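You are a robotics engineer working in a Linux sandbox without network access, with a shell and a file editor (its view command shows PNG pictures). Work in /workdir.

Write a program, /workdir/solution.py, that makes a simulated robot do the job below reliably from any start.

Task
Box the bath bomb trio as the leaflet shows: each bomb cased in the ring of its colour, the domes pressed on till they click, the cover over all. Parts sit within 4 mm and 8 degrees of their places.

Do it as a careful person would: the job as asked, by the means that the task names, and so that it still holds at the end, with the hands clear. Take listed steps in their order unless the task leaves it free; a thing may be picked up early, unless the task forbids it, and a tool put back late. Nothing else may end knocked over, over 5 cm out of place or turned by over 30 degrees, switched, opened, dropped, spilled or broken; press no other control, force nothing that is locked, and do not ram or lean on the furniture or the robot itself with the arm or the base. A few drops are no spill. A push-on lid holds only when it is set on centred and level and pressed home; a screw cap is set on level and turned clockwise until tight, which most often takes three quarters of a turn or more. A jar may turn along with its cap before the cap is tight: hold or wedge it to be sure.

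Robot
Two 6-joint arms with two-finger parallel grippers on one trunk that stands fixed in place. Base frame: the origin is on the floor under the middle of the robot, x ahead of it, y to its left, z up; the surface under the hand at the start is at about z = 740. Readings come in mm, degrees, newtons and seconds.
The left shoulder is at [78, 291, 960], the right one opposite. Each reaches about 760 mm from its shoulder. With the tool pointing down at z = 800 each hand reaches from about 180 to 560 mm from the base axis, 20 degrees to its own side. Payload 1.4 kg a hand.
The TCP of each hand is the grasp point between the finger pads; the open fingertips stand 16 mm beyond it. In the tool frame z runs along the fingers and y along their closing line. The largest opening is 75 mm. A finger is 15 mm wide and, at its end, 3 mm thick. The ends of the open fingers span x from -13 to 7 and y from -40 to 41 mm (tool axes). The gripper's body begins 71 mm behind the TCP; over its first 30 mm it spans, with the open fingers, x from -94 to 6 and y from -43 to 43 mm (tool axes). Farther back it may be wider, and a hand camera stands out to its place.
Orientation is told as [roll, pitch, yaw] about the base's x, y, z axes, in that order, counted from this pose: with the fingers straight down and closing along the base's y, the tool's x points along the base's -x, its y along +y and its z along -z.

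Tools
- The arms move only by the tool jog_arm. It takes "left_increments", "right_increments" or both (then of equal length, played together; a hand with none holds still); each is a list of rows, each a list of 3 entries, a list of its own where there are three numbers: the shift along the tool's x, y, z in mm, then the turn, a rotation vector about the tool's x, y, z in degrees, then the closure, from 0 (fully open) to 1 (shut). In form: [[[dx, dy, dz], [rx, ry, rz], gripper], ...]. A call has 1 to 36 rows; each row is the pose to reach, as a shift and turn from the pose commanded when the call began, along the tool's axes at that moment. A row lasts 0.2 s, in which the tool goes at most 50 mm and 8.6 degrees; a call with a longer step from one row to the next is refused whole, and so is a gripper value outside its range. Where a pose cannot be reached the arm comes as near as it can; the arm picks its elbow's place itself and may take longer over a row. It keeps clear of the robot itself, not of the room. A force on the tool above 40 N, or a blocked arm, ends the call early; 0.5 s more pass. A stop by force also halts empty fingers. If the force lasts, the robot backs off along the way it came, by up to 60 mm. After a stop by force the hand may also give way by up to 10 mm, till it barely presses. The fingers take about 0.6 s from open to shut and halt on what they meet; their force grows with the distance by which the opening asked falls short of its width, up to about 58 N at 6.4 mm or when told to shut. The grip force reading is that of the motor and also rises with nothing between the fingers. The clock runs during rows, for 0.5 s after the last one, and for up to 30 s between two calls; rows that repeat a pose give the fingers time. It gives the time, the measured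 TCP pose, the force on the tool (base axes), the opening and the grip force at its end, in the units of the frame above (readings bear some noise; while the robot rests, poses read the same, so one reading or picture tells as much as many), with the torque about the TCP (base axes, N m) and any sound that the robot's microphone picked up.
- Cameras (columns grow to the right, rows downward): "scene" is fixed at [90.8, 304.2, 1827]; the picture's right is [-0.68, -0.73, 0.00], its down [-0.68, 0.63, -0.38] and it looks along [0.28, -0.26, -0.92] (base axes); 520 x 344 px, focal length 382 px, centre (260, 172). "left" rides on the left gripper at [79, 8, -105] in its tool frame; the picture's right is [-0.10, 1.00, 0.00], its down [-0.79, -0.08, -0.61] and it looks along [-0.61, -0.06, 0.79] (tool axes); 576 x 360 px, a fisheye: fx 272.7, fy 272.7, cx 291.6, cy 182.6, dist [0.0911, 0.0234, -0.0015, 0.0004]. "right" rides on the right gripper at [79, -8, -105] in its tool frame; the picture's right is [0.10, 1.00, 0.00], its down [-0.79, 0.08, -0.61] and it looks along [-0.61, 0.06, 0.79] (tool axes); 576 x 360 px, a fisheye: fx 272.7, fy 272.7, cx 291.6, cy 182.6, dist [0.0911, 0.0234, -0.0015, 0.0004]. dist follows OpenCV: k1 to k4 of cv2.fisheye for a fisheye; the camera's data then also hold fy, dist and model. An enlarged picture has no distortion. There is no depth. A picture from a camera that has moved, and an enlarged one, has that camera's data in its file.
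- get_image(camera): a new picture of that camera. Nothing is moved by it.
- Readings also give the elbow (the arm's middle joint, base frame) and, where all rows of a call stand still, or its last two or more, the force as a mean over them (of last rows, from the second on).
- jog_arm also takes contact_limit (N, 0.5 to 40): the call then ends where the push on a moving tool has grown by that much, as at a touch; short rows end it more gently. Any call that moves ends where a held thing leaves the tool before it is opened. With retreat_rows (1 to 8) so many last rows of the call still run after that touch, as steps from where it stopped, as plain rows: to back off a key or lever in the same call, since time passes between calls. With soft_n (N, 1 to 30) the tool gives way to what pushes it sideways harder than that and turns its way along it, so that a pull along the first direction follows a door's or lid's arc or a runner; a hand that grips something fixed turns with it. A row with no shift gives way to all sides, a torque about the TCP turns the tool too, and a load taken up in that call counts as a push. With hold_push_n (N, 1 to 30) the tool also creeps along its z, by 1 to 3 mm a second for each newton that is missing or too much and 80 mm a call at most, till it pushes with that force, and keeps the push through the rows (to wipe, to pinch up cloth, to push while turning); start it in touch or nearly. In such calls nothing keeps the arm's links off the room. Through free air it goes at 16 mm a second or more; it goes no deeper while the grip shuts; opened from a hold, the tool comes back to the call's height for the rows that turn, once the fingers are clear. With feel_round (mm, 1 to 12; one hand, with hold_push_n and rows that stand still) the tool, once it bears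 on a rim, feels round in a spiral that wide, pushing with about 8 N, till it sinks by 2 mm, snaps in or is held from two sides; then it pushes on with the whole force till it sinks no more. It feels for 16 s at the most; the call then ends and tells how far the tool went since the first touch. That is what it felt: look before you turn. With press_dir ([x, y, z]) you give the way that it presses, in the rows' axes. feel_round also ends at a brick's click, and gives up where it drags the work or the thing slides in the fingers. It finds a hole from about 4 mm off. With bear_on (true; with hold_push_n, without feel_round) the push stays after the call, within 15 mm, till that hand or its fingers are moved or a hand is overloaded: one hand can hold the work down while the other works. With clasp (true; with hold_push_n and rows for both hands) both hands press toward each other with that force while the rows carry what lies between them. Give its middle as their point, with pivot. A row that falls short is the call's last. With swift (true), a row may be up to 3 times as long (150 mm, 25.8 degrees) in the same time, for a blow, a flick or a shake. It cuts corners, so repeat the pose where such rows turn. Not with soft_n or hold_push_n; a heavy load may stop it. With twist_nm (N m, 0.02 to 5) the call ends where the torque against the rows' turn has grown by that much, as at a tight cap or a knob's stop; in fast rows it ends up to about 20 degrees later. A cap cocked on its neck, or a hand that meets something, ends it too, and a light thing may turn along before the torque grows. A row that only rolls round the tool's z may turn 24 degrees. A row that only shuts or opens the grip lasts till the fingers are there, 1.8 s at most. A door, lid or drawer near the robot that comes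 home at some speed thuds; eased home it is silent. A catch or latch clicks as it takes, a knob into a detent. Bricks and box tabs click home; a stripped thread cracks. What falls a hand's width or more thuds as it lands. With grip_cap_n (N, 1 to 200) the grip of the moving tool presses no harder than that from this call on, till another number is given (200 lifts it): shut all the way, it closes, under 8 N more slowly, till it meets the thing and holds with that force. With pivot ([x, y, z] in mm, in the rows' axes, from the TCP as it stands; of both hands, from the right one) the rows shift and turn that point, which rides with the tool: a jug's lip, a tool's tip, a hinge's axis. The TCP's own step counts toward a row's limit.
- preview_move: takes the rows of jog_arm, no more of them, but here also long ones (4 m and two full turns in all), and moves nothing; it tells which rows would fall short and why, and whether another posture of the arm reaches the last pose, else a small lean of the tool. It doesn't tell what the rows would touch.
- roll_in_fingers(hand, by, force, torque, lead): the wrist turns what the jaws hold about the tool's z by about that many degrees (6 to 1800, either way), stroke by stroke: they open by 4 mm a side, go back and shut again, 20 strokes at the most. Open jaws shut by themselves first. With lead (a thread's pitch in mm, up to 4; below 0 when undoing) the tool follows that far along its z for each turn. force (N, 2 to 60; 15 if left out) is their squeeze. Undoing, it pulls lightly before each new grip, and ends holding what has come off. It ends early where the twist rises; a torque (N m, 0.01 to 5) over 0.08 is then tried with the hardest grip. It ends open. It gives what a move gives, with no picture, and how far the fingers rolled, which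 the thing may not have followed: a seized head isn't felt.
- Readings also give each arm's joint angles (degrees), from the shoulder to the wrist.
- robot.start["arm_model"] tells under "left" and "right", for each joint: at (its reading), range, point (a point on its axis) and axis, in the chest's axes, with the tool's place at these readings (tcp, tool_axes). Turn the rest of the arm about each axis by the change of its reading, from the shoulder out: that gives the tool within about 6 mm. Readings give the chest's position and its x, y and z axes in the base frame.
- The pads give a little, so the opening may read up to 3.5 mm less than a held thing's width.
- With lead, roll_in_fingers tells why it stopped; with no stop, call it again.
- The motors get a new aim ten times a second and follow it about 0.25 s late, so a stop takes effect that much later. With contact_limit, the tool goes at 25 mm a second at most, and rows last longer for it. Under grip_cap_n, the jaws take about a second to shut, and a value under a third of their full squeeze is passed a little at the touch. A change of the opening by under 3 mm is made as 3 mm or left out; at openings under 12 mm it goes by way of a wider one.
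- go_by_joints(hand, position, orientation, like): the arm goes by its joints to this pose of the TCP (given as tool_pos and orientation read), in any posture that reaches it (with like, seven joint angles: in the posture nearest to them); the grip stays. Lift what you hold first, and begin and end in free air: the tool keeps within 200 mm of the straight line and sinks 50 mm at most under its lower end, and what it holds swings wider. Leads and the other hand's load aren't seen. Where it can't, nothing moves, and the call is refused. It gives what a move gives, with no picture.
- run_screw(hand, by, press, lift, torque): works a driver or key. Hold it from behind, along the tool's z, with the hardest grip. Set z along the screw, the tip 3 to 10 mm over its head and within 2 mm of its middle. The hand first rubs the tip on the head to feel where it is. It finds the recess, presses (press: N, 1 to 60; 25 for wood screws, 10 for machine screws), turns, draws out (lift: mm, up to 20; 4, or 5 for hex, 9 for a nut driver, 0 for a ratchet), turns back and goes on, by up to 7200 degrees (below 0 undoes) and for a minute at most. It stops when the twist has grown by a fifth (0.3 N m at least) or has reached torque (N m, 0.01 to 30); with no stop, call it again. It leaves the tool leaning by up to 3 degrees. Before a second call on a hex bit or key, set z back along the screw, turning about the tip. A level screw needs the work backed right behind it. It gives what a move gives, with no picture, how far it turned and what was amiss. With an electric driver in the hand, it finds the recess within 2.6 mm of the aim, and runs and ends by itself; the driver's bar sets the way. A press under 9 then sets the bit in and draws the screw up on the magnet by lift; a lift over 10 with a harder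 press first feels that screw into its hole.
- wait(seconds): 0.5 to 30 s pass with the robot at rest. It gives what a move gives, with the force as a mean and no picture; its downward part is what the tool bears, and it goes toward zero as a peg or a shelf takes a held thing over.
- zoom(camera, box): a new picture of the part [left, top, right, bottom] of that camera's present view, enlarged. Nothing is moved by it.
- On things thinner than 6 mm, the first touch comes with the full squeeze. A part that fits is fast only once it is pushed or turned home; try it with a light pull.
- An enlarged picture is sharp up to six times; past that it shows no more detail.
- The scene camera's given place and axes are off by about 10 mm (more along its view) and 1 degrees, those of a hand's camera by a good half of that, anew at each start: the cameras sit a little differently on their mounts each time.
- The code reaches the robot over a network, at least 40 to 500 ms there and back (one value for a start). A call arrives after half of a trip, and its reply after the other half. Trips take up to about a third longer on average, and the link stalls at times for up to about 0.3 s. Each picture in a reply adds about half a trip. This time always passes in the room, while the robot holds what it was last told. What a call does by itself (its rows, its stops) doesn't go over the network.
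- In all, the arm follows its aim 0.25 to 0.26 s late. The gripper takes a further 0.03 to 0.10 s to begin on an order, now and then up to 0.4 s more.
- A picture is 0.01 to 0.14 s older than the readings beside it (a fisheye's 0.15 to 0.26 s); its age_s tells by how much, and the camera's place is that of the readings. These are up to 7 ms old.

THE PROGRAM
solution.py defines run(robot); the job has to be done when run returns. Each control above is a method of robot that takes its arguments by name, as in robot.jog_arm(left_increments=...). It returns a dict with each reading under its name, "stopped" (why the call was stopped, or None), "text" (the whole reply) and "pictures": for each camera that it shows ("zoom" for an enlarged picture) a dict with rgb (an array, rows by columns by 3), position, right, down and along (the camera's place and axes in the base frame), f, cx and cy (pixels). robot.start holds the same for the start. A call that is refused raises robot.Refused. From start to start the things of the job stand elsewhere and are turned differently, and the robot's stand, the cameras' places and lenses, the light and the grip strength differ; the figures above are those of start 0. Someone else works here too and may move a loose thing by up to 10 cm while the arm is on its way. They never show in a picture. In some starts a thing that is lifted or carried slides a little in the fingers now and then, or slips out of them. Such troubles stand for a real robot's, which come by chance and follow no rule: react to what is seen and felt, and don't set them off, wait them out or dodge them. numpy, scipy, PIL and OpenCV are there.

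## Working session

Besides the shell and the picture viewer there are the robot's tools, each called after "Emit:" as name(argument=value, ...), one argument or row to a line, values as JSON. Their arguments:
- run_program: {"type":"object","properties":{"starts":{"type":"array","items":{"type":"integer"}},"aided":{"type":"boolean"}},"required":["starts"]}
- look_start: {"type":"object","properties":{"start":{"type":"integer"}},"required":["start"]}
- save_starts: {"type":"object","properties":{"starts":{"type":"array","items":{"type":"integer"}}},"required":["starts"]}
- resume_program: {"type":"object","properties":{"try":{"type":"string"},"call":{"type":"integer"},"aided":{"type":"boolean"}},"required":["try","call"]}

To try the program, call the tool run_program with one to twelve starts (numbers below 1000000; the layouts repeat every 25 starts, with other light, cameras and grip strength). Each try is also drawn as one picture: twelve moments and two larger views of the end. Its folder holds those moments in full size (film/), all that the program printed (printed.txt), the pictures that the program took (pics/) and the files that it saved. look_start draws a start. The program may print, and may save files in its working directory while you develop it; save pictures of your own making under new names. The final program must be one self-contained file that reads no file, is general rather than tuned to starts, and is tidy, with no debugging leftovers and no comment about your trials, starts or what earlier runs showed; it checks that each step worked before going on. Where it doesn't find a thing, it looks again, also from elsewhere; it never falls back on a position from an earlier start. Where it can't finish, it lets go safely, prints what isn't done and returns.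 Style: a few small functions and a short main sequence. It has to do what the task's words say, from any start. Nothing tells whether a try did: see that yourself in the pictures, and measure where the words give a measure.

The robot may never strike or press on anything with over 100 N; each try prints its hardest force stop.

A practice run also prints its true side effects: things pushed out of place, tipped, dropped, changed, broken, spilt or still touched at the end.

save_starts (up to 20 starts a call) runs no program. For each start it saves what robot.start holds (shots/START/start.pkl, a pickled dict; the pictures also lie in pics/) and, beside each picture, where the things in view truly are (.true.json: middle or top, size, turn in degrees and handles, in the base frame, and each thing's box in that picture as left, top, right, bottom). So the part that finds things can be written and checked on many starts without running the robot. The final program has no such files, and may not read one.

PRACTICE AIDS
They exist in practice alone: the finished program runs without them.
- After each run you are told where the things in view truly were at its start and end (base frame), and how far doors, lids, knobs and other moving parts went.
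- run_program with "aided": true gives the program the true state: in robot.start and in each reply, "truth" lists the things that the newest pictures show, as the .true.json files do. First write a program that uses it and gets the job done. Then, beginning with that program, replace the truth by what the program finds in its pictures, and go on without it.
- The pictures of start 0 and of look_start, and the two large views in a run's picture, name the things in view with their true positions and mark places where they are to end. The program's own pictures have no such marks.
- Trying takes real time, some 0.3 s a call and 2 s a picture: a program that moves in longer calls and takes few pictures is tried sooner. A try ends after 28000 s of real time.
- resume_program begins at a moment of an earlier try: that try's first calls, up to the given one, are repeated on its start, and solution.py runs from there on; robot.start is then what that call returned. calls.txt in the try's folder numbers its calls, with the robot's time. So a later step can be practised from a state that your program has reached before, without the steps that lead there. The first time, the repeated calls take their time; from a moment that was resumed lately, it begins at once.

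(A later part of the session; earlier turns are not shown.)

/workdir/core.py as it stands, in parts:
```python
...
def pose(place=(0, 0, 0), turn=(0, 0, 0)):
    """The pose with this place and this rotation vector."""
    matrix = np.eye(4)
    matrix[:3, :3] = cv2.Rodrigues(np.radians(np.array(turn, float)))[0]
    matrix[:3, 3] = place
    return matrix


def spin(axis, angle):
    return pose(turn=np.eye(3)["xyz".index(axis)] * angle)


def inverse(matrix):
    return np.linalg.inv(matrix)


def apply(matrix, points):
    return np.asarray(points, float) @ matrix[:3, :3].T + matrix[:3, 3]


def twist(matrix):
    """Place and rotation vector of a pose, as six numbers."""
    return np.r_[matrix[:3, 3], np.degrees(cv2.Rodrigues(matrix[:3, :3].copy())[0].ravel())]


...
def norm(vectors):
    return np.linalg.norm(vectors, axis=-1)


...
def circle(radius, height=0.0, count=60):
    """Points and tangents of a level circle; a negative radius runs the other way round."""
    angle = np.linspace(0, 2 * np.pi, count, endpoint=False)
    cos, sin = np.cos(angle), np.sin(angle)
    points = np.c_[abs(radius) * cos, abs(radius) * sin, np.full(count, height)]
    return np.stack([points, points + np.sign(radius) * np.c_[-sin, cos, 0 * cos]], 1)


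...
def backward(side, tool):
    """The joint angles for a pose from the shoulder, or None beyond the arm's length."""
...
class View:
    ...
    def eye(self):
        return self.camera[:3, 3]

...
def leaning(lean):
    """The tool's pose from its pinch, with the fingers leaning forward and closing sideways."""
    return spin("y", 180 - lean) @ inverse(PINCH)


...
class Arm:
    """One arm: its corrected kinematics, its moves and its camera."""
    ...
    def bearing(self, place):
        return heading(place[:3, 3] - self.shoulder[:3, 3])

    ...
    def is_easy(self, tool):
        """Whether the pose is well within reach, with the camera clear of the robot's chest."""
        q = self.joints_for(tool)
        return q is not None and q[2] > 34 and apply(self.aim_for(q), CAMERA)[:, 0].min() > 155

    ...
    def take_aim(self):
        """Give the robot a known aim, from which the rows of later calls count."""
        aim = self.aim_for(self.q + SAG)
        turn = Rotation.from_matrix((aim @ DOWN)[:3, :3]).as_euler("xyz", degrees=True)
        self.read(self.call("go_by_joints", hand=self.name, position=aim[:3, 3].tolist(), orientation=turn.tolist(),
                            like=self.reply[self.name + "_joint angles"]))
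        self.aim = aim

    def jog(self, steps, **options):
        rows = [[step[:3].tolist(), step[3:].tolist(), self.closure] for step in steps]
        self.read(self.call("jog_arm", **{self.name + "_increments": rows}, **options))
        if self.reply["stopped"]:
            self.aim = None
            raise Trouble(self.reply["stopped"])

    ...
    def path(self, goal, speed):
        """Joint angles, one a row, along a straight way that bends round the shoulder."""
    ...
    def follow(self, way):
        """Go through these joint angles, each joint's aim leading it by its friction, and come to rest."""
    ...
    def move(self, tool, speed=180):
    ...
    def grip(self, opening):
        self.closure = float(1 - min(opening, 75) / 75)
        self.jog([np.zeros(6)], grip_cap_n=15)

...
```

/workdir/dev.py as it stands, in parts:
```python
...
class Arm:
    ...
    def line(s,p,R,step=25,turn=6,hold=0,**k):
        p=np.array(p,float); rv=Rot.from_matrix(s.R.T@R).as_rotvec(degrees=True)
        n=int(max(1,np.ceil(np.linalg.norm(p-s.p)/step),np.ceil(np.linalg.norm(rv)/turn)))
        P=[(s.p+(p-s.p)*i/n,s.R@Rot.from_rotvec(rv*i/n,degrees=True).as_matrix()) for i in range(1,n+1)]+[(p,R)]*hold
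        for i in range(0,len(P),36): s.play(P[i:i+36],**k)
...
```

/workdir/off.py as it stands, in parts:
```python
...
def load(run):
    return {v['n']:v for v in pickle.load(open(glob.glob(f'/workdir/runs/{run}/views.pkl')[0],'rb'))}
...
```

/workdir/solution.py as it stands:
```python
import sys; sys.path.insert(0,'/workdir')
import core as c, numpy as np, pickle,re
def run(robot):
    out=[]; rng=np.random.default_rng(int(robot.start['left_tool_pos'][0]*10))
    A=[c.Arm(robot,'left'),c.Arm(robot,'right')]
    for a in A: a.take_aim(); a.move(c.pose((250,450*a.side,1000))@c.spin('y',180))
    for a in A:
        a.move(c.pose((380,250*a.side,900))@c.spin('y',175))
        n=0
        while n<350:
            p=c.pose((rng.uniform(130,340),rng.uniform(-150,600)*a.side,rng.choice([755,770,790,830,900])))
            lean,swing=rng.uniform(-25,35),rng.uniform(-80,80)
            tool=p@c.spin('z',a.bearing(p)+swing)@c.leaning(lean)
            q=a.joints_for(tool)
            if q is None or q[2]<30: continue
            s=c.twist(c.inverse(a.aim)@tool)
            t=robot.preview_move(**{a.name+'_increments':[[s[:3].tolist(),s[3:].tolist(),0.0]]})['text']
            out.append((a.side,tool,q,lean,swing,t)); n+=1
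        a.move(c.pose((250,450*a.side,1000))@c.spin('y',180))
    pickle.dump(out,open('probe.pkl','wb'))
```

```bash
cd /workdir; cat plot.py | head -30; cat > t22.py <<'EOF'
import pickle,glob,numpy as np,core as c,re,collections,cv2
D=[d for f in glob.glob('runs/025_*/probe.pkl') for d in pickle.load(open(f,'rb'))]
ims=[]
for k,(nm,P) in enumerate((('cam',(79,0,-105)),('wrist',(-44,0,-166)),('tcp',(0,0,0)))):
    im=np.full((420,900,3),255,np.uint8)
    for g in range(-200,700,100): cv2.line(im,(g+250,0),(g+250,420),(220,220,220)); cv2.putText(im,str(g),(g+250,415),0,.4,(0,0,0))
    for g in range(0,420,50): cv2.line(im,(0,410-g),(900,410-g),(220,220,220)); cv2.putText(im,str(g),(0,410-g),0,.4,(0,0,0))
    for side,tool,q,lean,swing,t in D:
        p=c.apply(tool,P); ok='every row' in t
        cv2.circle(im,(int(p[1]*side+250),int(410-p[0])),2,(0,160,0) if ok else (0,0,255),-1)
    cv2.putText(im,nm,(400,20),0,.7,(0,0,0)); ims.append(im)
cv2.imwrite('v/a.png',np.vstack(ims))
EOF
python3 t22.py
```

```text
import numpy as np,cv2
COL=[(200,0,0),(0,0,220),(0,150,0),(200,0,200),(0,150,200),(0,0,0)]
def panel(series,title='',w=400,h=260,lines=True):
    im=np.full((h,w,3),255,np.uint8)
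    X=np.concatenate([np.asarray(s[0],float) for s in series]);Y=np.concatenate([np.asarray(s[1],float) for s in series])
    x0,x1,y0,y1=X.min(),X.max()+1e-9,Y.min(),Y.max()+1e-9
    f=lambda x,y:(int(45+(x-x0)/(x1-x0)*(w-55)),int(h-20-(y-y0)/(y1-y0)*(h-40)))
    for v in np.linspace(y0,y1,5): cv2.line(im,f(x0,v),f(x1,v),(225,225,225)); cv2.putText(im,'%.2f'%v,(0,f(x0,v)[1]),0,.35,(0,0,0))
    for v in np.linspace(x0,x1,5): cv2.putText(im,'%.1f'%v,(f(v,y0)[0]-15,h-5),0,.35,(0,0,0))
    if y0<0<y1: cv2.line(im,f(x0,0),f(x1,0),(150,150,150))
    for k,(x,y) in enumerate(series):
        P=[f(a,b) for a,b in zip(x,y)]
        for i,p in enumerate(P):
            cv2.circle(im,p,2,COL[k%6],-1)
            if i and lines: cv2.line(im,P[i-1],p,COL[k%6])
    cv2.putText(im,title,(50,12),0,.45,(0,0,0)); return im
def grid(ims,cols,out):
    while len(ims)%cols: ims.append(np.full_like(ims[0],255))
    cv2.imwrite(out,np.vstack([np.hstack(ims[i:i+cols]) for i in range(0,len(ims),cols)]))
```

View /workdir/v/a.png

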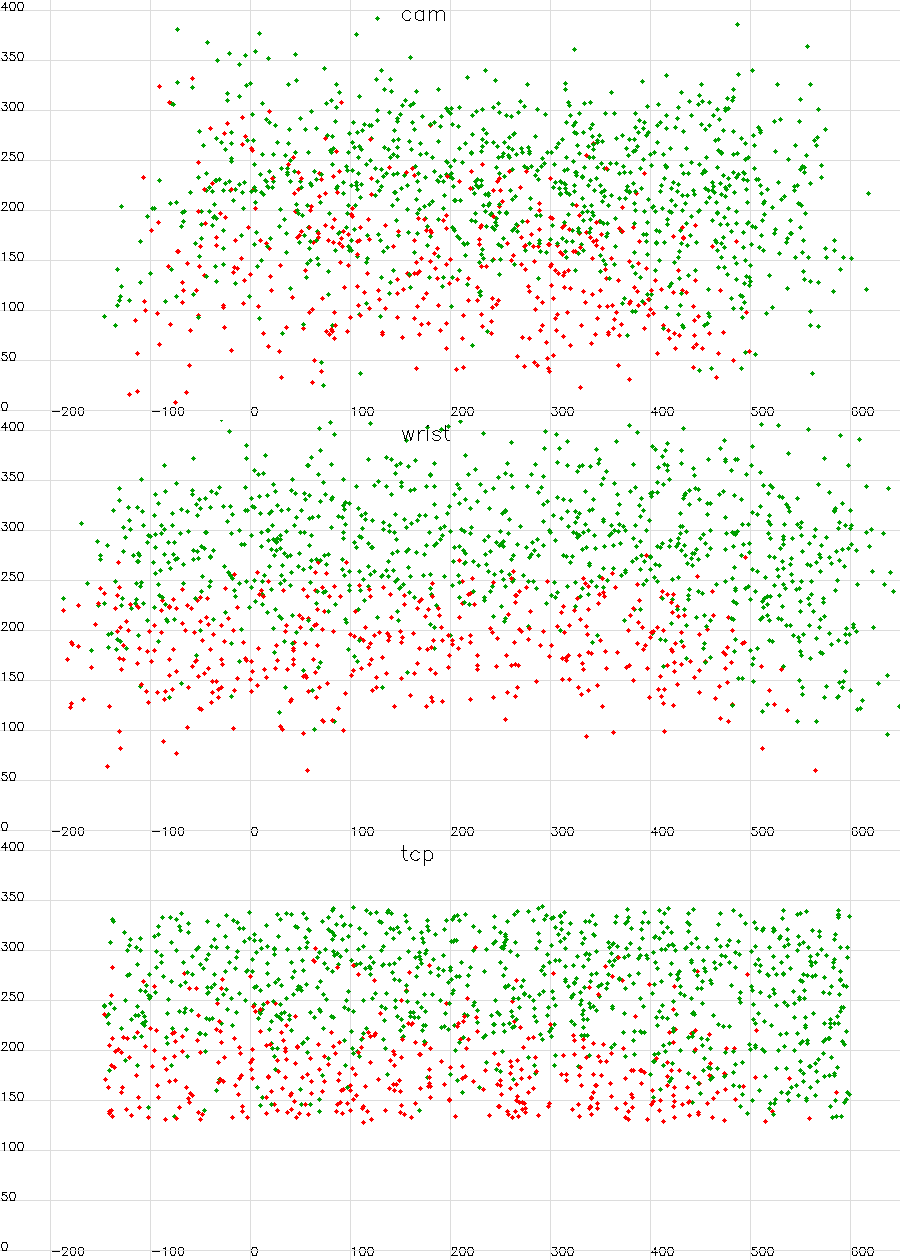

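```bash
cd /workdir; cat > t23.py <<'EOF'
import pickle,glob,numpy as np,core as c,re,cv2
from scipy.optimize import minimize
D=[d for f in glob.glob('runs/025_*/probe.pkl') for d in pickle.load(open(f,'rb'))]
T=np.array([d[1] for d in D]); S=np.array([d[0] for d in D]); ok=np.array(['every row' in d[5] for d in D])
def P(p): 
    w=T[:,:3,:3]@p+T[:,:3,3]; w[:,1]*=S; return w
def dist(v):
    w=P(np.array([v[0],0,v[1]]))
    d=np.c_[np.maximum(w[:,0]-v[2],0),np.maximum(w[:,1]-v[3],0),np.maximum(w[:,2]-v[4],0)]
    return np.linalg.norm(d,axis=1)-v[5]
def loss(v): return np.logaddexp(0,-dist(v)*np.where(ok,1,-1)/4).mean()
for s in ([0,-140,100,380,950,130],[40,-100,80,380,950,100],[-44,-166,100,380,900,130]):
    r=minimize(loss,s,method='Nelder-Mead',options=dict(maxiter=6000,maxfev=6000)); print(r.x.round(),r.fun,((dist(r.x)>0)!=ok).sum(), 'worst bad',np.sort(dist(r.x)[~ok])[-8:].round())
ims=[]
v=r.x
for pt in ([v[0],0,v[1]],[79,0,-105],[-44,0,-166]):
    w=P(np.array(pt,float)); im=np.full((400,450,3),255,np.uint8)
    for g in range(0,450,50): cv2.line(im,(g,0),(g,400),(220,220,220)); cv2.putText(im,str(g),(g,395),0,.4,(0,0,0))
    for g in range(750,1150,50): cv2.line(im,(0,1150-g),(450,1150-g),(220,220,220)); cv2.putText(im,str(g),(0,1150-g),0,.4,(0,0,0))
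    for p,o in zip(w,ok):
        if p[1]<350: cv2.circle(im,(int(p[0]),int(1150-p[2])),2,(0,160,0) if o else (0,0,255),-1)
    ims.append(im)
cv2.imwrite('v/a.png',np.hstack(ims))
EOF
python3 t23.py
```

```text
[ -27. -132.   -8.  341.  824.  261.] 0.2494156451647155 103 worst bad [25. 25. 26. 28. 28. 38. 47. 60.]
[ -27. -132.   -8.  341.  824.  261.] 0.2494156451647083 103 worst bad [25. 25. 26. 28. 28. 38. 47. 60.]
[ -27. -132.   -8.  341.  824.  261.] 0.24941564516470083 103 worst bad [25. 25. 26. 28. 28. 38. 47. 60.]
```

View /workdir/v/a.png

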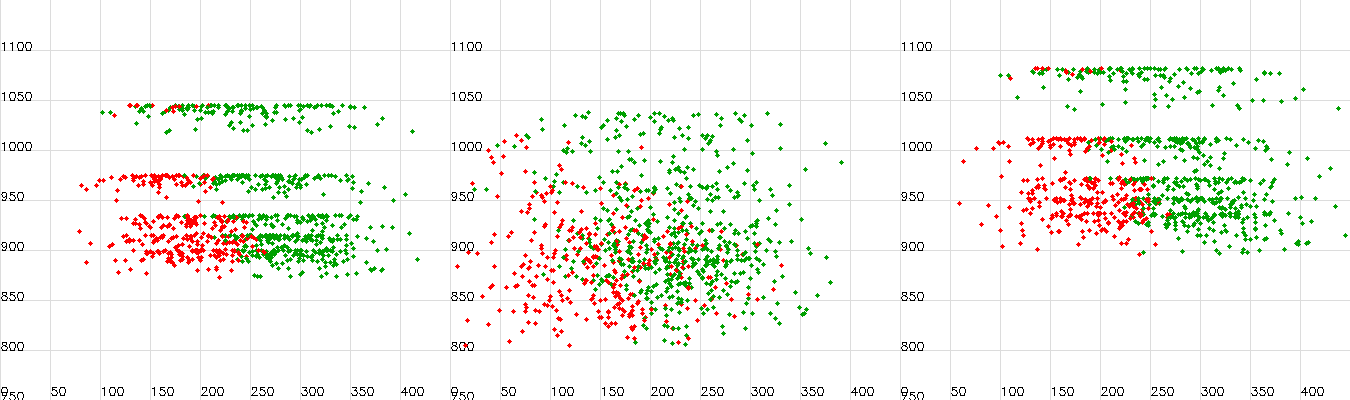

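```bash
cd /workdir; cat > t23.py <<'EOF'
import pickle,glob,numpy as np,core as c,re,cv2
from scipy.optimize import minimize
np.set_printoptions(suppress=True,linewidth=200)
D=[d for f in glob.glob('runs/025_*/probe.pkl') for d in pickle.load(open(f,'rb'))]
T=np.array([d[1] for d in D]); S=np.array([d[0] for d in D]); ok=np.array(['every row' in d[5] for d in D])
def P(p): 
    w=T[:,:3,:3]@p+T[:,:3,3]; w[:,1]*=S; return w
def dist(v):
    o=[]
    for s in v[4:].reshape(-1,4):
      for sg in (1,-1):
        w=P(np.array([s[0],sg*s[1],s[2]]))
        d=np.c_[np.maximum(w[:,0]-v[0],0),np.maximum(w[:,1]-v[1],0),np.maximum(np.maximum(w[:,2]-v[2],v[3]-w[:,2]),0)]
        o.append(np.linalg.norm(d,axis=1)-s[3])
    return np.min(o,0)
def loss(v): return np.logaddexp(0,-dist(v)*np.where(ok,1,-1)/3).mean()
rng=np.random.default_rng(0)
for n in (1,1,1,2,2,2,3,3):
    s=np.r_[100,350,900,800,np.concatenate([[rng.uniform(-90,50),rng.uniform(0,60),rng.uniform(-170,-50),100] for _ in range(n)])]
    r=minimize(loss,s,method='Powell',options=dict(maxfev=12000)); r=minimize(loss,r.x,method='BFGS'); print(r.x.round(),round(r.fun,3),((dist(r.x)>0)!=ok).sum(), 'worst bad',np.sort(dist(r.x)[~ok])[-5:].round())
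EOF
python3 t23.py
```

```text
[  31.  357.  856.  800.  -29.   -0. -138.  216.] 0.316 106 worst bad [27. 27. 38. 47. 59.]
[ -13.  340.  822.  457.  -28.   -0. -133.  268.] 0.312 105 worst bad [28. 28. 38. 47. 60.]
[  25.  347.  857.  800.  -28.   -0. -139.  222.] 0.316 107 worst bad [28. 30. 36. 45. 63.]
[ 108.  393.  846.  823.  -39.   -0. -199.  180.    6.   32.  -10.   75.] 0.214 81 worst bad [23. 30. 33. 36. 37.]
[  89.  396.  850.  812.  -27.   11.  -57.  130.  118.   31. -146.   43.] 0.175 71 worst bad [29. 35. 36. 38. 45.]
[  87.  395.  852.  821.  119.  -33. -149.   43.  -27.   12.  -60.  132.] 0.175 70 worst bad [29. 34. 35. 38. 45.]
[ 141.  430.  882.  646.  -42.   31.  -86.   62.   77.   12. -153.   27.   17.   44.   -2.   24.] 0.109 55 worst bad [17. 19. 22. 24. 26.]
[ 159.  437.  903.  751.    8.   42.  -12.   14.  -54.   24. -118.   50.   69.   -0. -162.   16.] 0.093 46 worst bad [12. 19. 19. 19. 28.]
```

```bash
cd /workdir; cat > t24.py <<'EOF'
import pickle,glob,numpy as np,core as c,re,cv2
from scipy.optimize import minimize
np.set_printoptions(suppress=True,linewidth=200)
D=[d for f in glob.glob('runs/025_*/probe.pkl') for d in pickle.load(open(f,'rb'))]
T=np.array([d[1] for d in D]); S=np.array([d[0] for d in D]); ok=np.array(['every row' in d[5] for d in D])
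def dist(v,T=T):
    pts=np.array([(v[3],v[4],v[5]),(v[3],-v[4],v[5]),(v[6],v[7],v[8]),(v[6],-v[7],v[8]),(v[9],0,v[10])]); R=np.array([v[11],v[11],v[12],v[12],v[13]])
    w=np.einsum('nij,kj->nki',T[:,:3,:3],pts)+T[:,None,:3,3]; w[...,1]=abs(w[...,1])
    return (np.linalg.norm(np.maximum(w-v[:3],0),axis=2)-R).min(1)
def loss(v): return np.logaddexp(0,-dist(v)*np.where(ok,1,-2)/3).mean()
for s in ([159,437,903,8,42,-12,-54,24,-118,69,-162,14,50,16],[140,430,890,0,35,0,-44,20,-100,79,-105,30,70,40]):
    r=minimize(loss,s,method='Powell',options=dict(maxfev=22000)); r=minimize(loss,r.x,method='BFGS'); d=dist(r.x); print(r.x.round(),round(r.fun,3),((d>0)!=ok).sum(), 'worst bad',np.sort(d[~ok])[-9:].round(),np.sort(d[ok])[:9].round())
v=np.array([160,440,900,8,42,-12,-54,24,-118,70,-160,15,50,15.]); d=dist(v); print(np.sort(d[~ok])[-19:].round(),np.sort(d[ok])[:9].round())
for i in np.argsort(-d*~ok)[:8]: print(D[i][1][:3,3].round(),D[i][2].round(),round(D[i][3]),round(D[i][4]),D[i][5][40:130])
EOF
python3 t24.py
```

```text
[ 170.  448.  919.   11.   44.  -19.  -59.   29. -127.   65. -169.    5.   35.    7.] 0.109 60 worst bad [ 3.  3.  4.  4.  4.  8.  9. 13. 24.] [-10.  -7.  -6.  -5.  -5.  -5.  -5.  -5.  -5.]
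[ 170.  449.  929.    9.   45.  -30.  -72.   44. -126.   61. -178.    6.   17.    7.] 0.107 60 worst bad [ 4.  4.  4.  4.  5.  5.  7. 12. 24.] [-7. -7. -6. -6. -6. -6. -6. -6. -6.]
[ 3.  4.  4.  4.  5.  5.  5.  6.  6.  6.  6.  7.  7.  8. 12. 18. 18. 19. 24.] [-12.  -9.  -9.  -8.  -8.  -8.  -7.  -6.  -6.]
[129. 516. 764.] [-90.  26. 134.  29.  78.  53.] -15 73 : the arm would meet the robot's body; short by 155.0 mm and 57.0 degrees; another posture
[ 212. -283.  910.] [  8. -34. 144.  54.  98.  26.] 19 -25 1: the arm would meet the robot's body; short by 8.0 mm and 1.0 degrees; no clear posture 
[ 202. -333.  909.] [-17. -47. 150.  51.  83. -15.] 27 12 1: the arm would meet the robot's body; short by 62.0 mm and 6.0 degrees; no clear posture
[210. 210. 840.] [ 30. -17. 151.  32.  95.  20.] 14 21 : the arm would meet the robot's body; short by 19.0 mm and 1.0 degrees; no clear posture 
[ 210. -333.  909.] [ -8. -47. 150.  49.  97.  13.] 29 -11 1: the arm would meet the robot's body; short by 52.0 mm and 9.0 degrees; no clear posture
[ 147. -438.  910.] [-57. -25. 139.  54.  88.  -8.] 12 9 1: the arm would meet the robot's body; short by 71.0 mm and 12.0 degrees; no clear postur
[195. 324. 910.] [-13. -25. 139.  61.  91.  16.] 5 20 : the arm would meet the robot's body; short by 9.0 mm and 1.0 degrees; no clear posture r
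[146. 347. 910.] [-21. -30. 142.  67.  90. -17.] 0 -25 : the arm would meet the robot's body; short by 68.0 mm and 2.0 degrees; no clear posture 
```

```bash
cd /workdir; awk '/BOX dome/{p=1} p' runs/023_start22/log.txt | grep -v 'iden_' | cut -c1-170 | sed -n 1,105p
```

```text
 878 BOX dome orange call 495 cpu 46
 878 
 878  PLAN r r337 lean25 swing0 c0.7 w57 -> r r561 lean25 swing30 c0.9 w57 
 889    155 meas_dome 0.81 (394.0 -226.9 746.8|0.2 0.3) d(4.6 1.9 1.5)  T(406, -222, 762) t0
 892    156 meas_dome 0.87 (394.3 -227.4 745.8|0.4 0.3) d(0.2 -0.5 -1.0)  T(406, -222, 762) t0
 895      settle [-2.6  1.7 -0.3] 0.1 step [ 0.   -0.59  0.56  0.  ] got [-0.02 -0.53  0.79 -0.07]
 898    157 meas_dome 0.83 (394.2 -227.8 744.9|0.4 0.3) d(-0.1 -0.3 -1.0)  T(406, -222, 762) t0
 900      settle [0.8 1.3 1. ] 0.3 step [0.   0.19 0.42 0.  ] got [0.02 0.58 0.49 0.02]
 900    158 meas_dome 0.81 (394.2 -227.5 745.0|0.5 0.3) d(0.1 0.3 0.2)  T(406, -222, 762) t0
 906    159 meas_dome 0.72 (399.9 -225.2 770.7|-0.9 0.2) d(5.9 -0.1 -3.5) op54.1 T(406, -223, 790) t0
 917    160 read_tray 0.99 (532.4 -63.5 763.8|0.1 -0.3|-89.8) d(-1.9 -0.6 -0.2)  T(548, -60, 755) t0 y-90
 917   cup at [-68.1  -0.6]
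 917    161 meas_dome 0.76 (538.2 3.8 829.7|-1.2 -0.4) d(-0.2 -0.1 0.2) op54.1 T(551, 4, 849) t1 rel(-64.0 3.0)
 917    162 read_tray 1.00 (533.2 -64.5 763.9|-0.0 -0.1|-89.9) d(-0.8 0.2 -0.1)  T(548, -60, 755) t0 y-90
 922    163 meas_dome 0.86 (525.0 -3.8 790.0|1.6 -0.4) d(-5.8 -0.3 4.1) op56.8 T(541, 3, 805) t2 rel(-63.0 -7.0)
 922    164 read_tray 1.00 (532.5 -66.2 764.6|-0.1 -0.0|-90.1) d(0.8 -0.5 0.6)  T(548, -60, 755) t0 y-90
 925    165 meas_dome 0.87 (531.1 2.8 782.1|-0.1 -0.0) d(-0.0 -0.0 0.0) op56.8 T(547, 9, 798) t0 rel(-69.0 -1.0)
 925    166 read_tray 1.00 (532.3 -65.3 763.5|-0.1 -0.1|-90.1) d(-0.1 -0.7 -0.5)  T(548, -60, 755) t0 y-90
 928      settle [-1.5  0.3 -0.3] -0.0 step [ 0.   -0.32  0.09  0.  ] got [ 0.21 -0.17 -0.02 -0.03]
 930      settle [1.7 0.  0. ] -0.0 step [0.   0.38 0.02 0.  ] got [-0.22  0.83 -0.04 -0.04]
 932      settle [-1.   0.2  1.2] 0.0 step [ 0.16 -0.33  0.04  0.  ] got [ 1.39 -0.18  0.07  0.03]
 934      settle [ 3.4  0.4 -1.7] 0.0 step [-0.27  0.93  0.16  0.  ] got [ 0.09  1.68  0.17 -0.06]
 937      settle [-1.7 -0.5 -0.9] -0.0 step [ 0.   -0.37 -0.17  0.  ] got [-0.29 -0.62 -0.33  0.08]
 939      settle [2.2 1.5 1. ] 0.1 step [0.   0.48 0.47 0.  ] got [ 0.07  1.23  0.63 -0.01]
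 939    167 meas_dome 0.87 (532.6 2.5 786.7|0.3 1.1) d(0.0 0.0 -0.1) op56.8 T(548, 8, 802) t1 rel(-68.0 0.0)
 939    168 read_tray 1.00 (532.9 -64.5 764.1|-0.1 -0.1|-89.9) d(-0.9 -0.1 0.1)  T(548, -60, 755) t0 y-90
 942      settle [-1.8 -1.1  1.3] -0.2 step [ 0.19 -0.53 -0.34  0.  ] got [ 1.33 -0.13 -0.39 -0.01]
 944      settle [ 0.6  0.4 -3.1] -0.1 step [-0.36  0.38  0.12  0.  ] got [-0.18  1.59  0.29 -0.03]
 946      settle [-1.6 -0.1  0.7] -0.1 step [ 0.   -0.35 -0.04  0.  ] got [-0.36 -0.89  0.01  0.02]
 948      settle [ 4.2 -0.7  5.7] -0.2 step [ 0.54  0.59 -0.21  0.  ] got [ 1.07  1.01 -0.31  0.05]
 948    169 meas_dome 0.85 (533.8 4.4 784.5|0.7 0.9) d(-0.0 0.0 0.0) op56.8 T(549, 10, 800) t1 rel(-70.0 1.0)
 948    170 read_tray 1.00 (533.7 -64.2 764.5|-0.1 -0.1|-90.0) d(-1.2 0.7 0.5)  T(548, -60, 755) t0 y-90
 948   over [ 0.7  0.6  3.8 -0.1]
 951   sunk [0.6 1.  0.4 0. ]
 951   ENTER dome False
 951    171 meas_dome 0.85 (533.4 4.4 780.7|0.6 0.6) d(0.0 -0.0 0.1) op56.8 T(549, 10, 797) t0 rel(-70.0 1.0)
 951    172 read_tray 1.00 (533.0 -64.6 763.7|-0.1 -0.0|-89.7) d(-0.8 -0.0 -0.3)  T(548, -60, 755) t0 y-90
 954      settle [ 1.7  0.1 -1.8] -0.2 step [-0.24  0.54  0.03  0.  ] got [-0.61  0.5  -0.04  0.04]
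 956      settle [-0.9  0.4  0. ] -0.2 step [ 0.   -0.2   0.11  0.  ] got [ 0.61 -0.53  0.05 -0.01]
 958      settle [ 1.7 -0.7 -1.9] -0.3 step [-0.24  0.55 -0.19  0.  ] got [-0.08  0.96 -0.49 -0.04]
 960      settle [-0.6  1.   0. ] -0.1 step [ 0.   -0.14  0.29  0.  ] got [-0.39 -0.15  0.27  0.05]
 962      settle [6.7 0.4 8.6] -0.2 step [0.8  0.97 0.16 0.  ] got [ 1.16  1.27  0.19 -0.05]
 964      settle [-2.  -0.3 -1.3] -0.2 step [-0.1  -0.36 -0.09  0.  ] got [-0.11 -0.23  0.01 -0.  ]
 964    173 meas_dome 0.85 (537.6 5.7 789.6|-0.1 0.2) d(0.4 -0.1 -0.2) op56.8 T(552, 11, 806) t0 rel(-71.0 4.0)
 964    174 read_tray 1.00 (534.1 -65.1 763.8|-0.0 -0.0|-89.9) d(-0.3 1.1 -0.2)  T(548, -60, 755) t0 y-90
 967      settle [4.5 0.  4.6] -0.2 step [0.41 0.72 0.02 0.  ] got [ 1.42  1.62  0.07 -0.02]
 967    175 meas_dome 0.79 (532.2 2.3 782.1|0.9 0.3) d(-0.4 0.0 0.4) op56.8 T(546, 8, 796) t1 rel(-68.0 -2.0)
 967    176 read_tray 0.99 (534.9 -64.7 765.4|-0.2 -0.0|-89.9) d(-0.7 1.9 1.4)  T(548, -60, 755) t0 y-90
 970      settle [-2.2  0.1 -2.1] -0.1 step [-0.2  -0.34  0.02  0.  ] got [-0.07 -0.28 -0.    0.05]
 970    177 meas_dome 0.86 (533.5 3.5 783.4|0.5 -0.1) d(0.1 0.0 -0.1) op56.8 T(547, 8, 797) t1 rel(-68.0 -1.0)
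 970    178 read_tray 0.96 (535.3 -64.1 766.1|-0.4 -0.2|-89.9) d(-1.3 2.3 2.1)  T(548, -60, 755) t0 y-90
 973      settle [-1.   0.2 -1.8] -0.2 step [-0.18 -0.11  0.05  0.  ] got [-0.57 -0.42  0.05 -0.02]
 973   over [ 0.2  0.3  3.  -0.1]
 975   sunk [ 1.4  0.8  2.6 -0.2]
 975   ENTER dome False
 975    179 meas_dome 0.86 (534.3 3.9 783.7|0.1 -0.3) d(0.3 -0.0 -0.2) op56.8 T(551, 11, 805) t1 rel(-71.0 3.0)
 975    180 read_tray 0.93 (536.4 -63.5 767.8|-0.9 -0.5|-89.8) d(-1.8 3.4 3.8)  T(548, -60, 755) t0 y-90
 978      settle [-3.1  0.2 -3.4] -0.3 step [-0.32 -0.47  0.05  0.  ] got [-0.74 -0.97 -0.01  0.05]
 980      settle [2.4 0.4 1.7] -0.3 step [0.13 0.45 0.12 0.  ] got [0.42 0.77 0.2  0.  ]
 982      settle [0.8 0.  0.7] -0.3 step [0.   0.18 0.01 0.  ] got [ 0.    1.85 -0.08 -0.11]
 984      settle [ 2.7  0.5 11.7] -0.2 step [ 1.22 -0.14  0.15  0.  ] got [2.62 0.69 0.15 0.1 ]
 986      settle [-3.   0.1 -6.2] -0.3 step [-0.63 -0.24  0.03  0.  ] got [-0.46  0.02 -0.06 -0.09]
 989      settle [4.  0.1 3.6] -0.2 step [0.31 0.67 0.04 0.  ] got [0.38 1.08 0.01 0.03]
 989    181 meas_dome 0.86 (533.2 3.0 785.6|-0.0 -0.9) d(-0.3 0.0 0.3) op56.8 T(544, 6, 796) t1 rel(-66.0 -4.0)
 989    182 read_tray 0.88 (536.5 -62.6 769.1|-0.2 -0.1|-89.8) d(-2.7 3.5 5.1)  T(548, -60, 755) t0 y-90
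 992      settle [-5.1 -0.7 -2.4] -0.4 step [-0.17 -1.02 -0.25  0.  ] got [ 0.92  0.29 -0.38 -0.07]
 994      settle [-11.    0.7 -13.2] -0.2 step [-1.31 -1.49  0.2   0.  ] got [0.12 0.55 0.5  0.14]
 996      settle [-14.9  -0.3 -15.8] -0.4 step [-1.56 -2.   -0.14  0.  ] got [-0.29 -1.23 -0.09 -0.12]
 998      settle [ -9.1  -1.5 -13.3] -0.4 step [-1.32 -1.06 -0.48  0.  ] got [-1.47 -0.1  -0.4  -0.01]
1000      settle [-4.4  0.   0. ] -0.2 step [ 0.   -0.97 -0.03  0.  ] got [ 0.73 -0.68  0.11  0.08]
1003      settle [ -7.5   0.1 -10.7] -0.3 step [-1.06 -0.9   0.01  0.  ] got [-0.73 -1.35 -0.14 -0.06]
1003    183 meas_dome 0.74 (526.6 0.1 770.6|1.2 -0.1) d(0.2 0.2 1.1) op57.0 T(545, 8, 791) t0 rel(-68.0 -0.8)
1003    184 read_tray 0.86 (528.8 -67.6 758.9|0.5 0.3|-89.6) d(2.3 -4.3 -5.1)  T(547, -60, 755) t0 y-89
1006      settle [-3.2  0.3 -6.9] -0.5 step [-0.71 -0.2   0.1   0.  ] got [ 0.29  0.2   0.12 -0.05]
1008      settle [-3.1 -0.5 -7.5] -0.5 step [-0.78 -0.12 -0.16  0.  ] got [-1.11 -0.89 -0.12  0.05]
1010      settle [-4.2 -0.6 -6.2] -0.6 step [-0.62 -0.49 -0.19  0.  ] got [-0.43 -0.8  -0.07 -0.04]
1012      settle [-4.4  0.  -7.4] -0.5 step [-0.75 -0.44 -0.01  0.  ] got [-0.49 -0.53  0.02  0.05]
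1014      settle [-5.1  0.4 -7.5] -0.5 step [-0.76 -0.58  0.12  0.  ] got [ 0.15  0.46  0.22 -0.01]
1016      settle [-3.2 -0.3 -4.4] -0.5 step [-0.44 -0.41 -0.11  0.  ] got [-0.02 -0.19 -0.29 -0.08]
1016    185 meas_dome 0.75 (526.5 -0.5 772.4|1.2 -0.3) d(-0.1 0.1 0.1) op57.0 T(544, 8, 791) t0 rel(-68.0 -1.8)
1016    186 read_tray 0.86 (529.1 -68.1 760.8|0.3 0.2|-89.3) d(2.7 -4.0 -3.2)  T(547, -60, 755) t0 y-89
1019      settle [-3.3  0.2 -7. ] -0.7 step [-0.73 -0.2   0.05  0.  ] got [-0.78 -0.13  0.11  0.08]
1021      settle [-4.1 -0.4 -3.9] -0.9 step [-0.36 -0.65 -0.15  0.  ] got [ 0.04 -0.82 -0.29 -0.03]
1023      settle [-3.7  1.  -7.3] -0.7 step [-0.75 -0.29  0.3   0.  ] got [-0.77  0.26  0.18  0.01]
1025      settle [-2.8  0.4 -0.6] -0.8 step [ 0.   -0.61  0.12  0.  ] got [ 0.16 -0.18  0.13 -0.  ]
1027      settle [-4.3 -0.1 -4.1] -0.8 step [-0.38 -0.7  -0.04  0.  ] got [-0.02 -0.15  0.01  0.02]
1029      settle [-2.7  0.2 -2.8] -0.8 step [-0.27 -0.42  0.06  0.  ] got [ 0.12  0.27 -0.   -0.  ]
1029   over [-1.5 -0.7  0.7 -0.8]
1031   sunk [-2.9 -1.8 -5.1 -0.8]
1031   ENTER dome True
1031   release at (-65.2 -5.5 9.2|0.2 1.1)
1037    187 meas_dome 0.70 (528.8 -0.2 773.6|0.3 0.4) d(0.6 -1.2 0.5)  T(545, 7, 791) t0 rel(-67.0 -0.8)
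1037    188 read_tray 0.95 (530.0 -67.9 762.8|0.1 0.1|-89.4) d(2.5 -3.0 -1.2)  T(547, -60, 755) t0 y-89
1037  SEAT dome (0.3 -0.6 0.0|-0.2 0.2) True
1040    189 meas_dome 0.72 (529.4 1.6 774.1|-0.1 0.0) d(-2.1 2.3 -1.0)  T(545, 7, 791) t0 rel(-67.0 -0.8)
1049      settle [-9.8 -0.8 -2.2] -0.4 step [-0.05 -2.   -0.36  0.  ] got [-0.13 -0.69 -0.18  0.03]
1051      settle [-7.9 -0.2 -2.2] -0.3 step [-0.08 -1.73 -0.15  0.  ] got [ 0.15  0.1  -0.09 -0.09]
1053      settle [-7.3 -0.1 -2. ] -0.2 step [-0.07 -1.59 -0.12  0.  ] got [-0.01 -0.44 -0.03  0.05]
1055      settle [-5.3  0.3 -1.5] -0.2 step [-0.06 -1.15  0.04  0.  ] got [-0.02 -0.02  0.01  0.01]
1057      settle [-5.3  0.4 -1.5] -0.2 step [-0.06 -1.16  0.09  0.  ] got [-0.08 -0.11 -0.02 -0.04]
1059      settle [-4.  0.  0.] -0.2 step [ 0.   -0.89 -0.03  0.  ] got [-0.05  0.04 -0.02 -0.04]
1059   over [-2.6 -2.1  3.2 -0.2]
1062   sunk [-4.2 -3.6  1.3 -0.2]
1062   press from [-4.2 -3.6  1.3 -0.2]
1063      f 6 off [-9.9 -2.7 -4.9] F [-0.   0.7 10.7] dq [-0.   0.4  0.4  0.3  0.5 -0. ]
```

```bash
cd /workdir; cat > t25.py <<'EOF'
import pickle,glob,numpy as np,core as c,off
from scipy.spatial.transform import Rotation
np.set_printoptions(suppress=True,linewidth=200,precision=2)
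for f in sorted(glob.glob('shots/*/start.pkl'))[:6]:
    s=pickle.load(open(f,'rb'))
    for n in c.SIDE:
        told=c.pose(s[n+'_tool_pos']); told[:3,:3]=Rotation.from_euler('xyz',s[n+'_orientation'],degrees=True).as_matrix()
        q=c.backward(c.SIDE[n],c.inverse(c.pose((60,300*c.SIDE[n],960)))@told@c.DOWN)
        print(n,q,np.array(s[n+'_joint angles']),s[n+'_tool_pos'],s[n+'_orientation'],s[n+'_elbow'])
print(s['arm_model'])
V=off.load('023_start22')
for n in (165,167,169,173,175,181): print(n,c.backward(-1,c.inverse(c.pose((60,-300,960)))@V[n]['tool']))
EOF
python3 t25.py; grep CALIB runs/023_start*/log.txt | cut -c1-200
```

```text
left [26.69  8.88 87.54 82.74 88.74 26.19] [26.7  8.9  0.  87.5 82.7 88.7 26.2] [295.3, 155.9, 1012.7] [-1.5, -0.2, -0.5] [113.7, 273.1, 1221.0]
right [33.11 18.56 86.35 74.46 90.87 32.2 ] [33.1 18.6  0.  86.3 74.5 90.8 32.2] [318.0, -106.8, 964.2] [-0.4, -1.0, 0.9] [147.1, -243.0, 1210.0]
left [14.23 10.98 88.01 80.04 90.24 13.83] [14.2 11.   0.  88.1 80.  90.2 13.9] [331.9, 220.9, 999.1] [0.0, -1.0, -0.4] [128.1, 283.1, 1218.9]
right [32.   16.73 88.62 73.59 89.01 31.1 ] [32.  16.8  0.  88.6 73.6 89.  31.2] [313.5, -111.4, 965.3] [1.4, -0.4, 0.9] [140.9, -248.9, 1213.0]
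left [13.64  9.8  97.47 72.28 90.31 13.04] [13.7  9.8  0.  97.5 72.3 90.3 13.1] [325.8, 226.2, 964.0] [0.2, -0.5, -0.6] [123.0, 285.0, 1219.8]
right [-20.91   6.92 101.84  73.    90.12 -20.2 ] [-20.9   6.9   0.  101.9  73.   90.1 -20.2] [292.1, -405.3, 961.2] [0.5, 1.7, -0.7] [108.1, -318.0, 1222.0]
left [12.72  8.75 88.93 81.26 90.74 12.12] [12.7  8.8  0.  88.9 81.3 90.7 12.2] [324.2, 233.1, 1006.5] [0.5, -1.2, -0.6] [119.1, 287.0, 1220.9]
right [-25.44   6.46  94.13  80.77  90.63 -24.73] [-25.5   6.4   0.   94.2  80.8  90.6 -24.8] [282.4, -428.2, 997.2] [0.0, 1.5, -0.7] [104.9, -321.0, 1222.0]
left [12.19  8.42 87.89 82.66 90.42 11.79] [12.2  8.3  0.  88.  82.6 90.4 11.8] [322.3, 235.4, 1012.8] [0.2, -1.1, -0.4] [117.1, 288.0, 1221.0]
right [-25.1    6.7  102.51  72.22  90.75 -24.19] [-25.1   6.7   0.  102.5  72.3  90.8 -24.2] [283.1, -426.8, 959.3] [-0.1, 1.6, -0.9] [105.8, -322.0, 1221.9]
left [-41.25   5.2  103.58  72.93  91.08 -40.63] [-41.2   5.2   0.  103.6  72.9  91.1 -40.6] [230.5, 491.8, 962.2] [-0.3, 2.0, 0.6] [93.0, 329.1, 1223.1]
right [34.61 20.98 82.87 75.09 90.58 33.5 ] [34.5 21.   0.  82.9 75.1 90.5 33.4] [322.5, -91.4, 964.9] [0.1, -1.2, 1.1] [153.9, -235.1, 1206.1]
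{'left': {'at': [-41.2, 5.2, 0.0, 103.61, 72.89, 91.1, -40.56], 'range': [[-148.0, 173.0], [-88.0, 118.0], [0.0, 0.0], [2.0, 175.0], [-88.0, 88.0], [2.0, 178.0], [-118.0, 118.0]], 'point': [[60.0, 300.0, -40.9], [75.1, 313.2, 0.0], [75.1, 313.2, 0.0], [93.1, 328.9, 262.9], [282.1, 494.4, 240.7], [310.2, 519.0, 165.6], [279.2, 492.8, 131.5]], 'axis': [[0.0, 0.0, -1.0], [-0.6587, 0.7524, 0.0], [0.0, 0.0, 0.0], [-0.6587, 0.7524, 0.0], [-0.6587, 0.7524, 0.0], [0.7521, 0.6584, -0.0296], [0.0349, 0.0051, 0.9994]], 'slides': [False, False, False, False, False, False, False], 'tcp': [230.7, 491.7, 2.1], 'tool_axes': [[-0.9993, -0.0108, 0.0349], [-0.0109, 0.9999, -0.0047], [-0.0349, -0.0051, -0.9994]]}, 'right': {'at': [34.54, 20.98, 0.0, 82.85, 75.13, 90.54, 33.43], 'range': [[-148.0, 173.0], [-88.0, 118.0], [0.0, 0.0], [2.0, 175.0], [-88.0, 88.0], [2.0, 178.0], [-118.0, 118.0]], 'point': [[60.0, -300.0, -40.9], [76.5, -288.6, 0.0], [76.5, -288.6, 0.0], [154.3, -235.0, 246.5], [362.1, -92.0, 246.2], [395.7, -68.9, 172.9], [363.9, -91.2, 136.9]], 'axis': [[0.0, 0.0, 1.0], [-0.567, 0.8237, 0.0], [0.0, 0.0, 0.0], [-0.567, 0.8237, 0.0], [-0.567, 0.8237, 0.0], [-0.8236, -0.5669, -0.018], [0.0202, 0.0024, -0.9998]], 'slides': [False, False, False, False, False, False, False], 'tcp': [322.6, -91.7, 5.0], 'tool_axes': [[-0.9996, -0.0194, -0.0202], [-0.0194, 0.9998, 0.002], [0.0202, 0.0024, -0.9998]]}}
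165 [ 31.61  65.02  45.68  49.12  79.41 -29.19]
167 [ 31.67  66.1   42.42  51.76  79.9  -29.26]
169 [ 31.64  67.68  39.78  53.06  79.5  -29.26]
173 [ 31.57  68.34  37.35  54.4   79.59 -29.36]
175 [ 31.6   69.42  36.71  55.69  79.66 -29.35]
181 [ 31.67  69.53  35.74  56.33  79.89 -29.25]
runs/023_start0/log.txt:  46  CALIB left [12.3  9.   0.4  0.7 -0.4 -1.4  0.   0.5 -0.3  0.7 -1.5  1.4]
runs/023_start0/log.txt:  89  CALIB right [-3.  -3.4 -0.9 -1.1 -0.6 -0.8  0.   0.1 -0.4 -0.2 -3.1 -2.1]
runs/023_start12/log.txt:  40  CALIB left [11.5 -6.5 -4.8 -0.   0.1 -0.2  0.   0.8 -2.1  3.6  0.1  0.1]
runs/023_start12/log.txt:  94  CALIB right [-5.1 -7.2  4.1 -0.5 -0.3  0.8  0.   0.3  0.  -1.8  2.7  5.3]
runs/023_start20/log.txt:  49  CALIB left [-18.3 -26.    5.7   1.1   0.5   1.3  -0.    0.2  -0.7   0.1   3.4  -1. ]
runs/023_start20/log.txt:  91  CALIB right [ 11.9 -33.5   2.8  -1.3  -0.1   3.1   0.   -0.1   0.1  -0.   -1.2   3.1]
runs/023_start21/log.txt:  44  CALIB left [34.   8.7  0.4  1.1 -0.3 -1.7  0.   0.1  0.2  2.6 -3.2  1.4]
runs/023_start21/log.txt:  85  CALIB right [ 3.4 -3.2  0.2 -0.9 -0.4 -0.4 -0.   0.2 -0.6 -0.   0.8 -1.1]
runs/023_start22/log.txt:  61  CALIB left [-29.2  -8.2   1.3   0.1  -0.8  -0.1   0.    1.6  -1.5  -2.4   1.7   0.1]
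runs/023_start22/log.txt: 109  CALIB right [-4.5 -3.8 -4.3 -1.1  0.1  1.7  0.   1.2 -3.1  4.3  4.2 -1.3]
runs/023_start5/log.txt:  55  CALIB left [ 0.8 -1.7  2.7 -0.1 -1.   0.5 -0.   2.  -0.9  0.3 -0.3 -0.5]
runs/023_start5/log.txt: 105  CALIB right [-1.6 -5.9 -3.1 -0.2 -0.2  0.4  0.   0.8 -1.9 -0.7 -1.1  2.9]
```

```bash
cd /workdir; cat > probe.py <<'EOF'
import sys; sys.path.insert(0,'/workdir')
import core as c, numpy as np, pickle,re
np.set_printoptions(suppress=True,linewidth=200,precision=2,floatmode='fixed',sign=' ')
def run(robot):
    rng=np.random.default_rng(1)
    l,a=c.Arm(robot,'left'),c.Arm(robot,'right')
    l.take_aim(); l.move(c.pose((250,450,1000))@c.spin('y',180))
    J=lambda: np.array(a.reply['right_joint angles'])[[0,1,3,4,5,6]]
    Q=np.array([31,52,46,59,80,-29.])
    def test(tag):
        a.follow(a.path(Q,180)); print(tag,'arrive',a.q-Q,'read diff',a.q-J(),a.tool[:3,3])
        for j,d in ((1,.2),(1,-.2),(1,.2),(1,-.2),(3,.3),(3,-.3),(3,.3),(3,-.3),(2,.3),(2,-.3),(0,0),(0,0)):
            q=a.q.copy(); a.follow([q+np.eye(6)[j]*d]); print('  ',j,d,a.q-q)
    a.take_aim(); test('fresh')
    for k in range(60):
        while True:
            p=c.pose((rng.uniform(300,600),rng.uniform(-500,0),rng.uniform(900,980)))
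            t=p@c.spin('z',a.bearing(p)+rng.uniform(-40,40))@c.leaning(rng.uniform(0,30))
            if a.is_easy(t): break
        a.move(t); a.follow([a.q+rng.uniform(-.5,.5,6)]); a.grip(rng.uniform(30,75))
    test('worn')
    t=a.reply['time']; a.take_aim(); print('aim took',a.reply['time']-t); test('again')
EOF
cp probe.py solution.py
```

```text
(no output)
```

Emit:
run_program(
  starts=[22],
)

```text
start 22: the program ran to its end; ended at 532 s after 223 calls; force stops 0; side effects: none; picture: runs/026_start22/film.png
truly, at the start (base frame, mm): gift tray middle [549.0, -60.0, 755.0], turned -90.0 degrees; case cup middle [633.0, 128.0, 760.0], turned 8.0 degrees; small bath bomb middle [418.0, 235.0, 768.0], turned 89.0 degrees; case cup middle [564.0, 259.0, 760.0], turned -141.0 degrees; small bath bomb middle [589.0, 397.0, 762.0], turned -6.0 degrees; case cup middle [407.0, 306.0, 760.0], turned 30.0 degrees; small bath bomb middle [466.0, -102.0, 768.0], turned 114.0 degrees; ribboned cover middle [599.0, -296.0, 788.0], turned -96.0 degrees; case dome middle [406.0, -222.0, 762.0], turned -95.0 degrees; case dome middle [525.0, -503.0, 760.0], turned -159.0 degrees; case dome middle [392.0, -417.0, 762.0], turned -64.0 degrees; bath bomb board middle [499.0, -60.0, 747.0], turned -90.0 degrees
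truly, at the end (base frame, mm): gift tray middle [549.0, -60.0, 755.0], turned -90.0 degrees; case cup middle [633.0, 128.0, 760.0], turned 8.0 degrees; small bath bomb middle [418.0, 235.0, 768.0], turned 89.0 degrees; case cup middle [564.0, 259.0, 760.0], turned -141.0 degrees; small bath bomb middle [589.0, 397.0, 762.0], turned -6.0 degrees; case cup middle [407.0, 306.0, 760.0], turned 30.0 degrees; small bath bomb middle [466.0, -102.0, 768.0], turned 114.0 degrees; ribboned cover middle [599.0, -296.0, 788.0], turned -96.0 degrees; case dome middle [406.0, -222.0, 762.0], turned -95.0 degrees; case dome middle [525.0, -503.0, 760.0], turned -159.0 degrees; case dome middle [392.0, -417.0, 762.0], turned -64.0 degrees; bath bomb board middle [499.0, -60.0, 747.0], turned -90.0 degrees; bath bomb leaflet middle [814.0, -146.0, 873.0], turned -79.0 degrees
fresh arrive [ 0.08 -0.22  0.36 -0.29  0.02 -0.14] read diff [-0.02 -0.02 -0.04  0.11  0.02 -0.04] [516.80 -15.60 910.90]
   1 0.2 [ 0.09  0.05  0.49 -0.05 -0.03 -0.03]
   1 -0.2 [-0.02 -0.38  0.31  0.06  0.03  0.07]
   1 0.2 [-0.09 -0.00  0.22 -0.08 -0.04 -0.02]
   1 -0.2 [-0.04 -0.13 -0.31  0.24 -0.06 -0.08]
   3 0.3 [ 0.01 -0.13 -0.19  0.62  0.10  0.03]
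   3 -0.3 [ 0.04  0.07 -0.58 -0.28 -0.05  0.03]
   3 0.3 [-0.03 -0.22  0.38  0.40  0.05  0.03]
   3 -0.3 [-0.02  0.04 -0.19 -0.55 -0.03 -0.05]
   2 0.3 [ 0.01  0.01  0.45  0.03 -0.03 -0.01]
   2 -0.3 [ 0.09 -0.05 -0.10  0.02  0.03  0.02]
   0 0 [ 0.05  0.09 -0.15  0.05  0.02  0.05]
   0 0 [ 0.01 -0.04  0.09 -0.06  0.00  0.01]
worn arrive [ 0.14 -0.11 -0.22  0.02  0.36  0.48] read diff [ 0.04 -0.01 -0.02  0.02  0.06  0.08] [517.30 -15.40 912.60]
   1 0.2 [ 0.12  0.56 -0.18 -0.04  0.01  0.03]
   1 -0.2 [ 0.01 -0.16  0.33 -0.09  0.05 -0.01]
   1 0.2 [ 0.06  0.55 -0.09  0.04 -0.05 -0.05]
   1 -0.2 [ 0.04  0.03 -0.19  0.02  0.05  0.06]
   3 0.3 [ 0.01 -0.18  0.14  0.40 -0.03 -0.06]
   3 -0.3 [-0.06 -0.07  0.08 -0.45 -0.04  0.04]
   3 0.3 [-0.07  0.23 -0.49  0.63 -0.02 -0.04]
   3 -0.3 [ 0.02 -0.06 -0.78 -0.22  0.03  0.06]
   2 0.3 [-0.03 -0.19  0.20 -0.09 -0.06 -0.01]
   2 -0.3 [-0.00 -0.01 -1.50 -0.02  0.01 -0.02]
   0 0 [-0.00 -0.03 -1.03  0.36 -0.02 -0.02]
   0 0 [ 0.05 -0.23 -0.70  0.09  0.04  0.06]
aim took 1.0
again arrive [ 0.08  0.07  0.26 -0.23 -0.02 -0.11] read diff [-0.02 -0.03 -0.04 -0.03 -0.02  0.09] [516.60 -15.60 908.70]
   1 0.2 [-0.06  0.19 -0.09  0.18 -0.10 -0.12]
   1 -0.2 [ 0.02 -0.28  0.32 -0.05  0.05  0.11]
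   1 0.2 [ 0.03  0.02  0.17 -0.09  0.02 -0.09]
   1 -0.2 [ 0.04 -0.50 -0.06  0.06  0.04  0.05]
   3 0.3 [ 0.05 -0.22  0.38  0.46 -0.05  0.00]
   3 -0.3 [-0.05  0.28 -0.78  0.14  0.01  0.04]
   3 0.3 [ 0.03 -0.12  0.26  0.56 -0.01 -0.03]
   3 -0.3 [-0.00 -0.17  0.34 -0.73 -0.06 -0.06]
   2 0.3 [ 0.05  0.15  0.64  0.12  0.05  0.03]
   2 -0.3 [ 0.01 -0.03 -0.82  0.01  0.02  0.00]
   0 0 [-0.07  0.03 -0.06  0.07 -0.07  0.02]
   0 0 [-0.02  0.05 -0.06  0.02 -0.01 -0.02]
```

```bash
cd /workdir; cat > probe.py <<'EOF'
import sys; sys.path.insert(0,'/workdir')
import core as c, numpy as np, pickle,re
np.set_printoptions(suppress=True,linewidth=200,precision=2,floatmode='fixed',sign=' ')
def run(robot):
    l,a=c.Arm(robot,'left'),c.Arm(robot,'right')
    l.take_aim(); l.move(c.pose((250,450,1000))@c.spin('y',180))
    a.take_aim(); a.move(c.pose((400,-300,950))@c.spin('y',180))
    print(a.reply['text']); print(a.reply.keys())
    for step in (0.04,0.06,0.004):
        a.jog([np.array([0,10,0,0,0,5.])]); a.jog([np.zeros(6)]*3); t=a.tool
        for k in range(100): a.jog([np.array([0,step,0,0,0,step])])
        print(step,c.twist(c.inverse(t)@a.tool))
    t=a.tool
    for k in range(100): a.jog([np.zeros(6)])
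    print(0,c.twist(c.inverse(t)@a.tool))
EOF
cp probe.py solution.py
```

```text
(no output)
```

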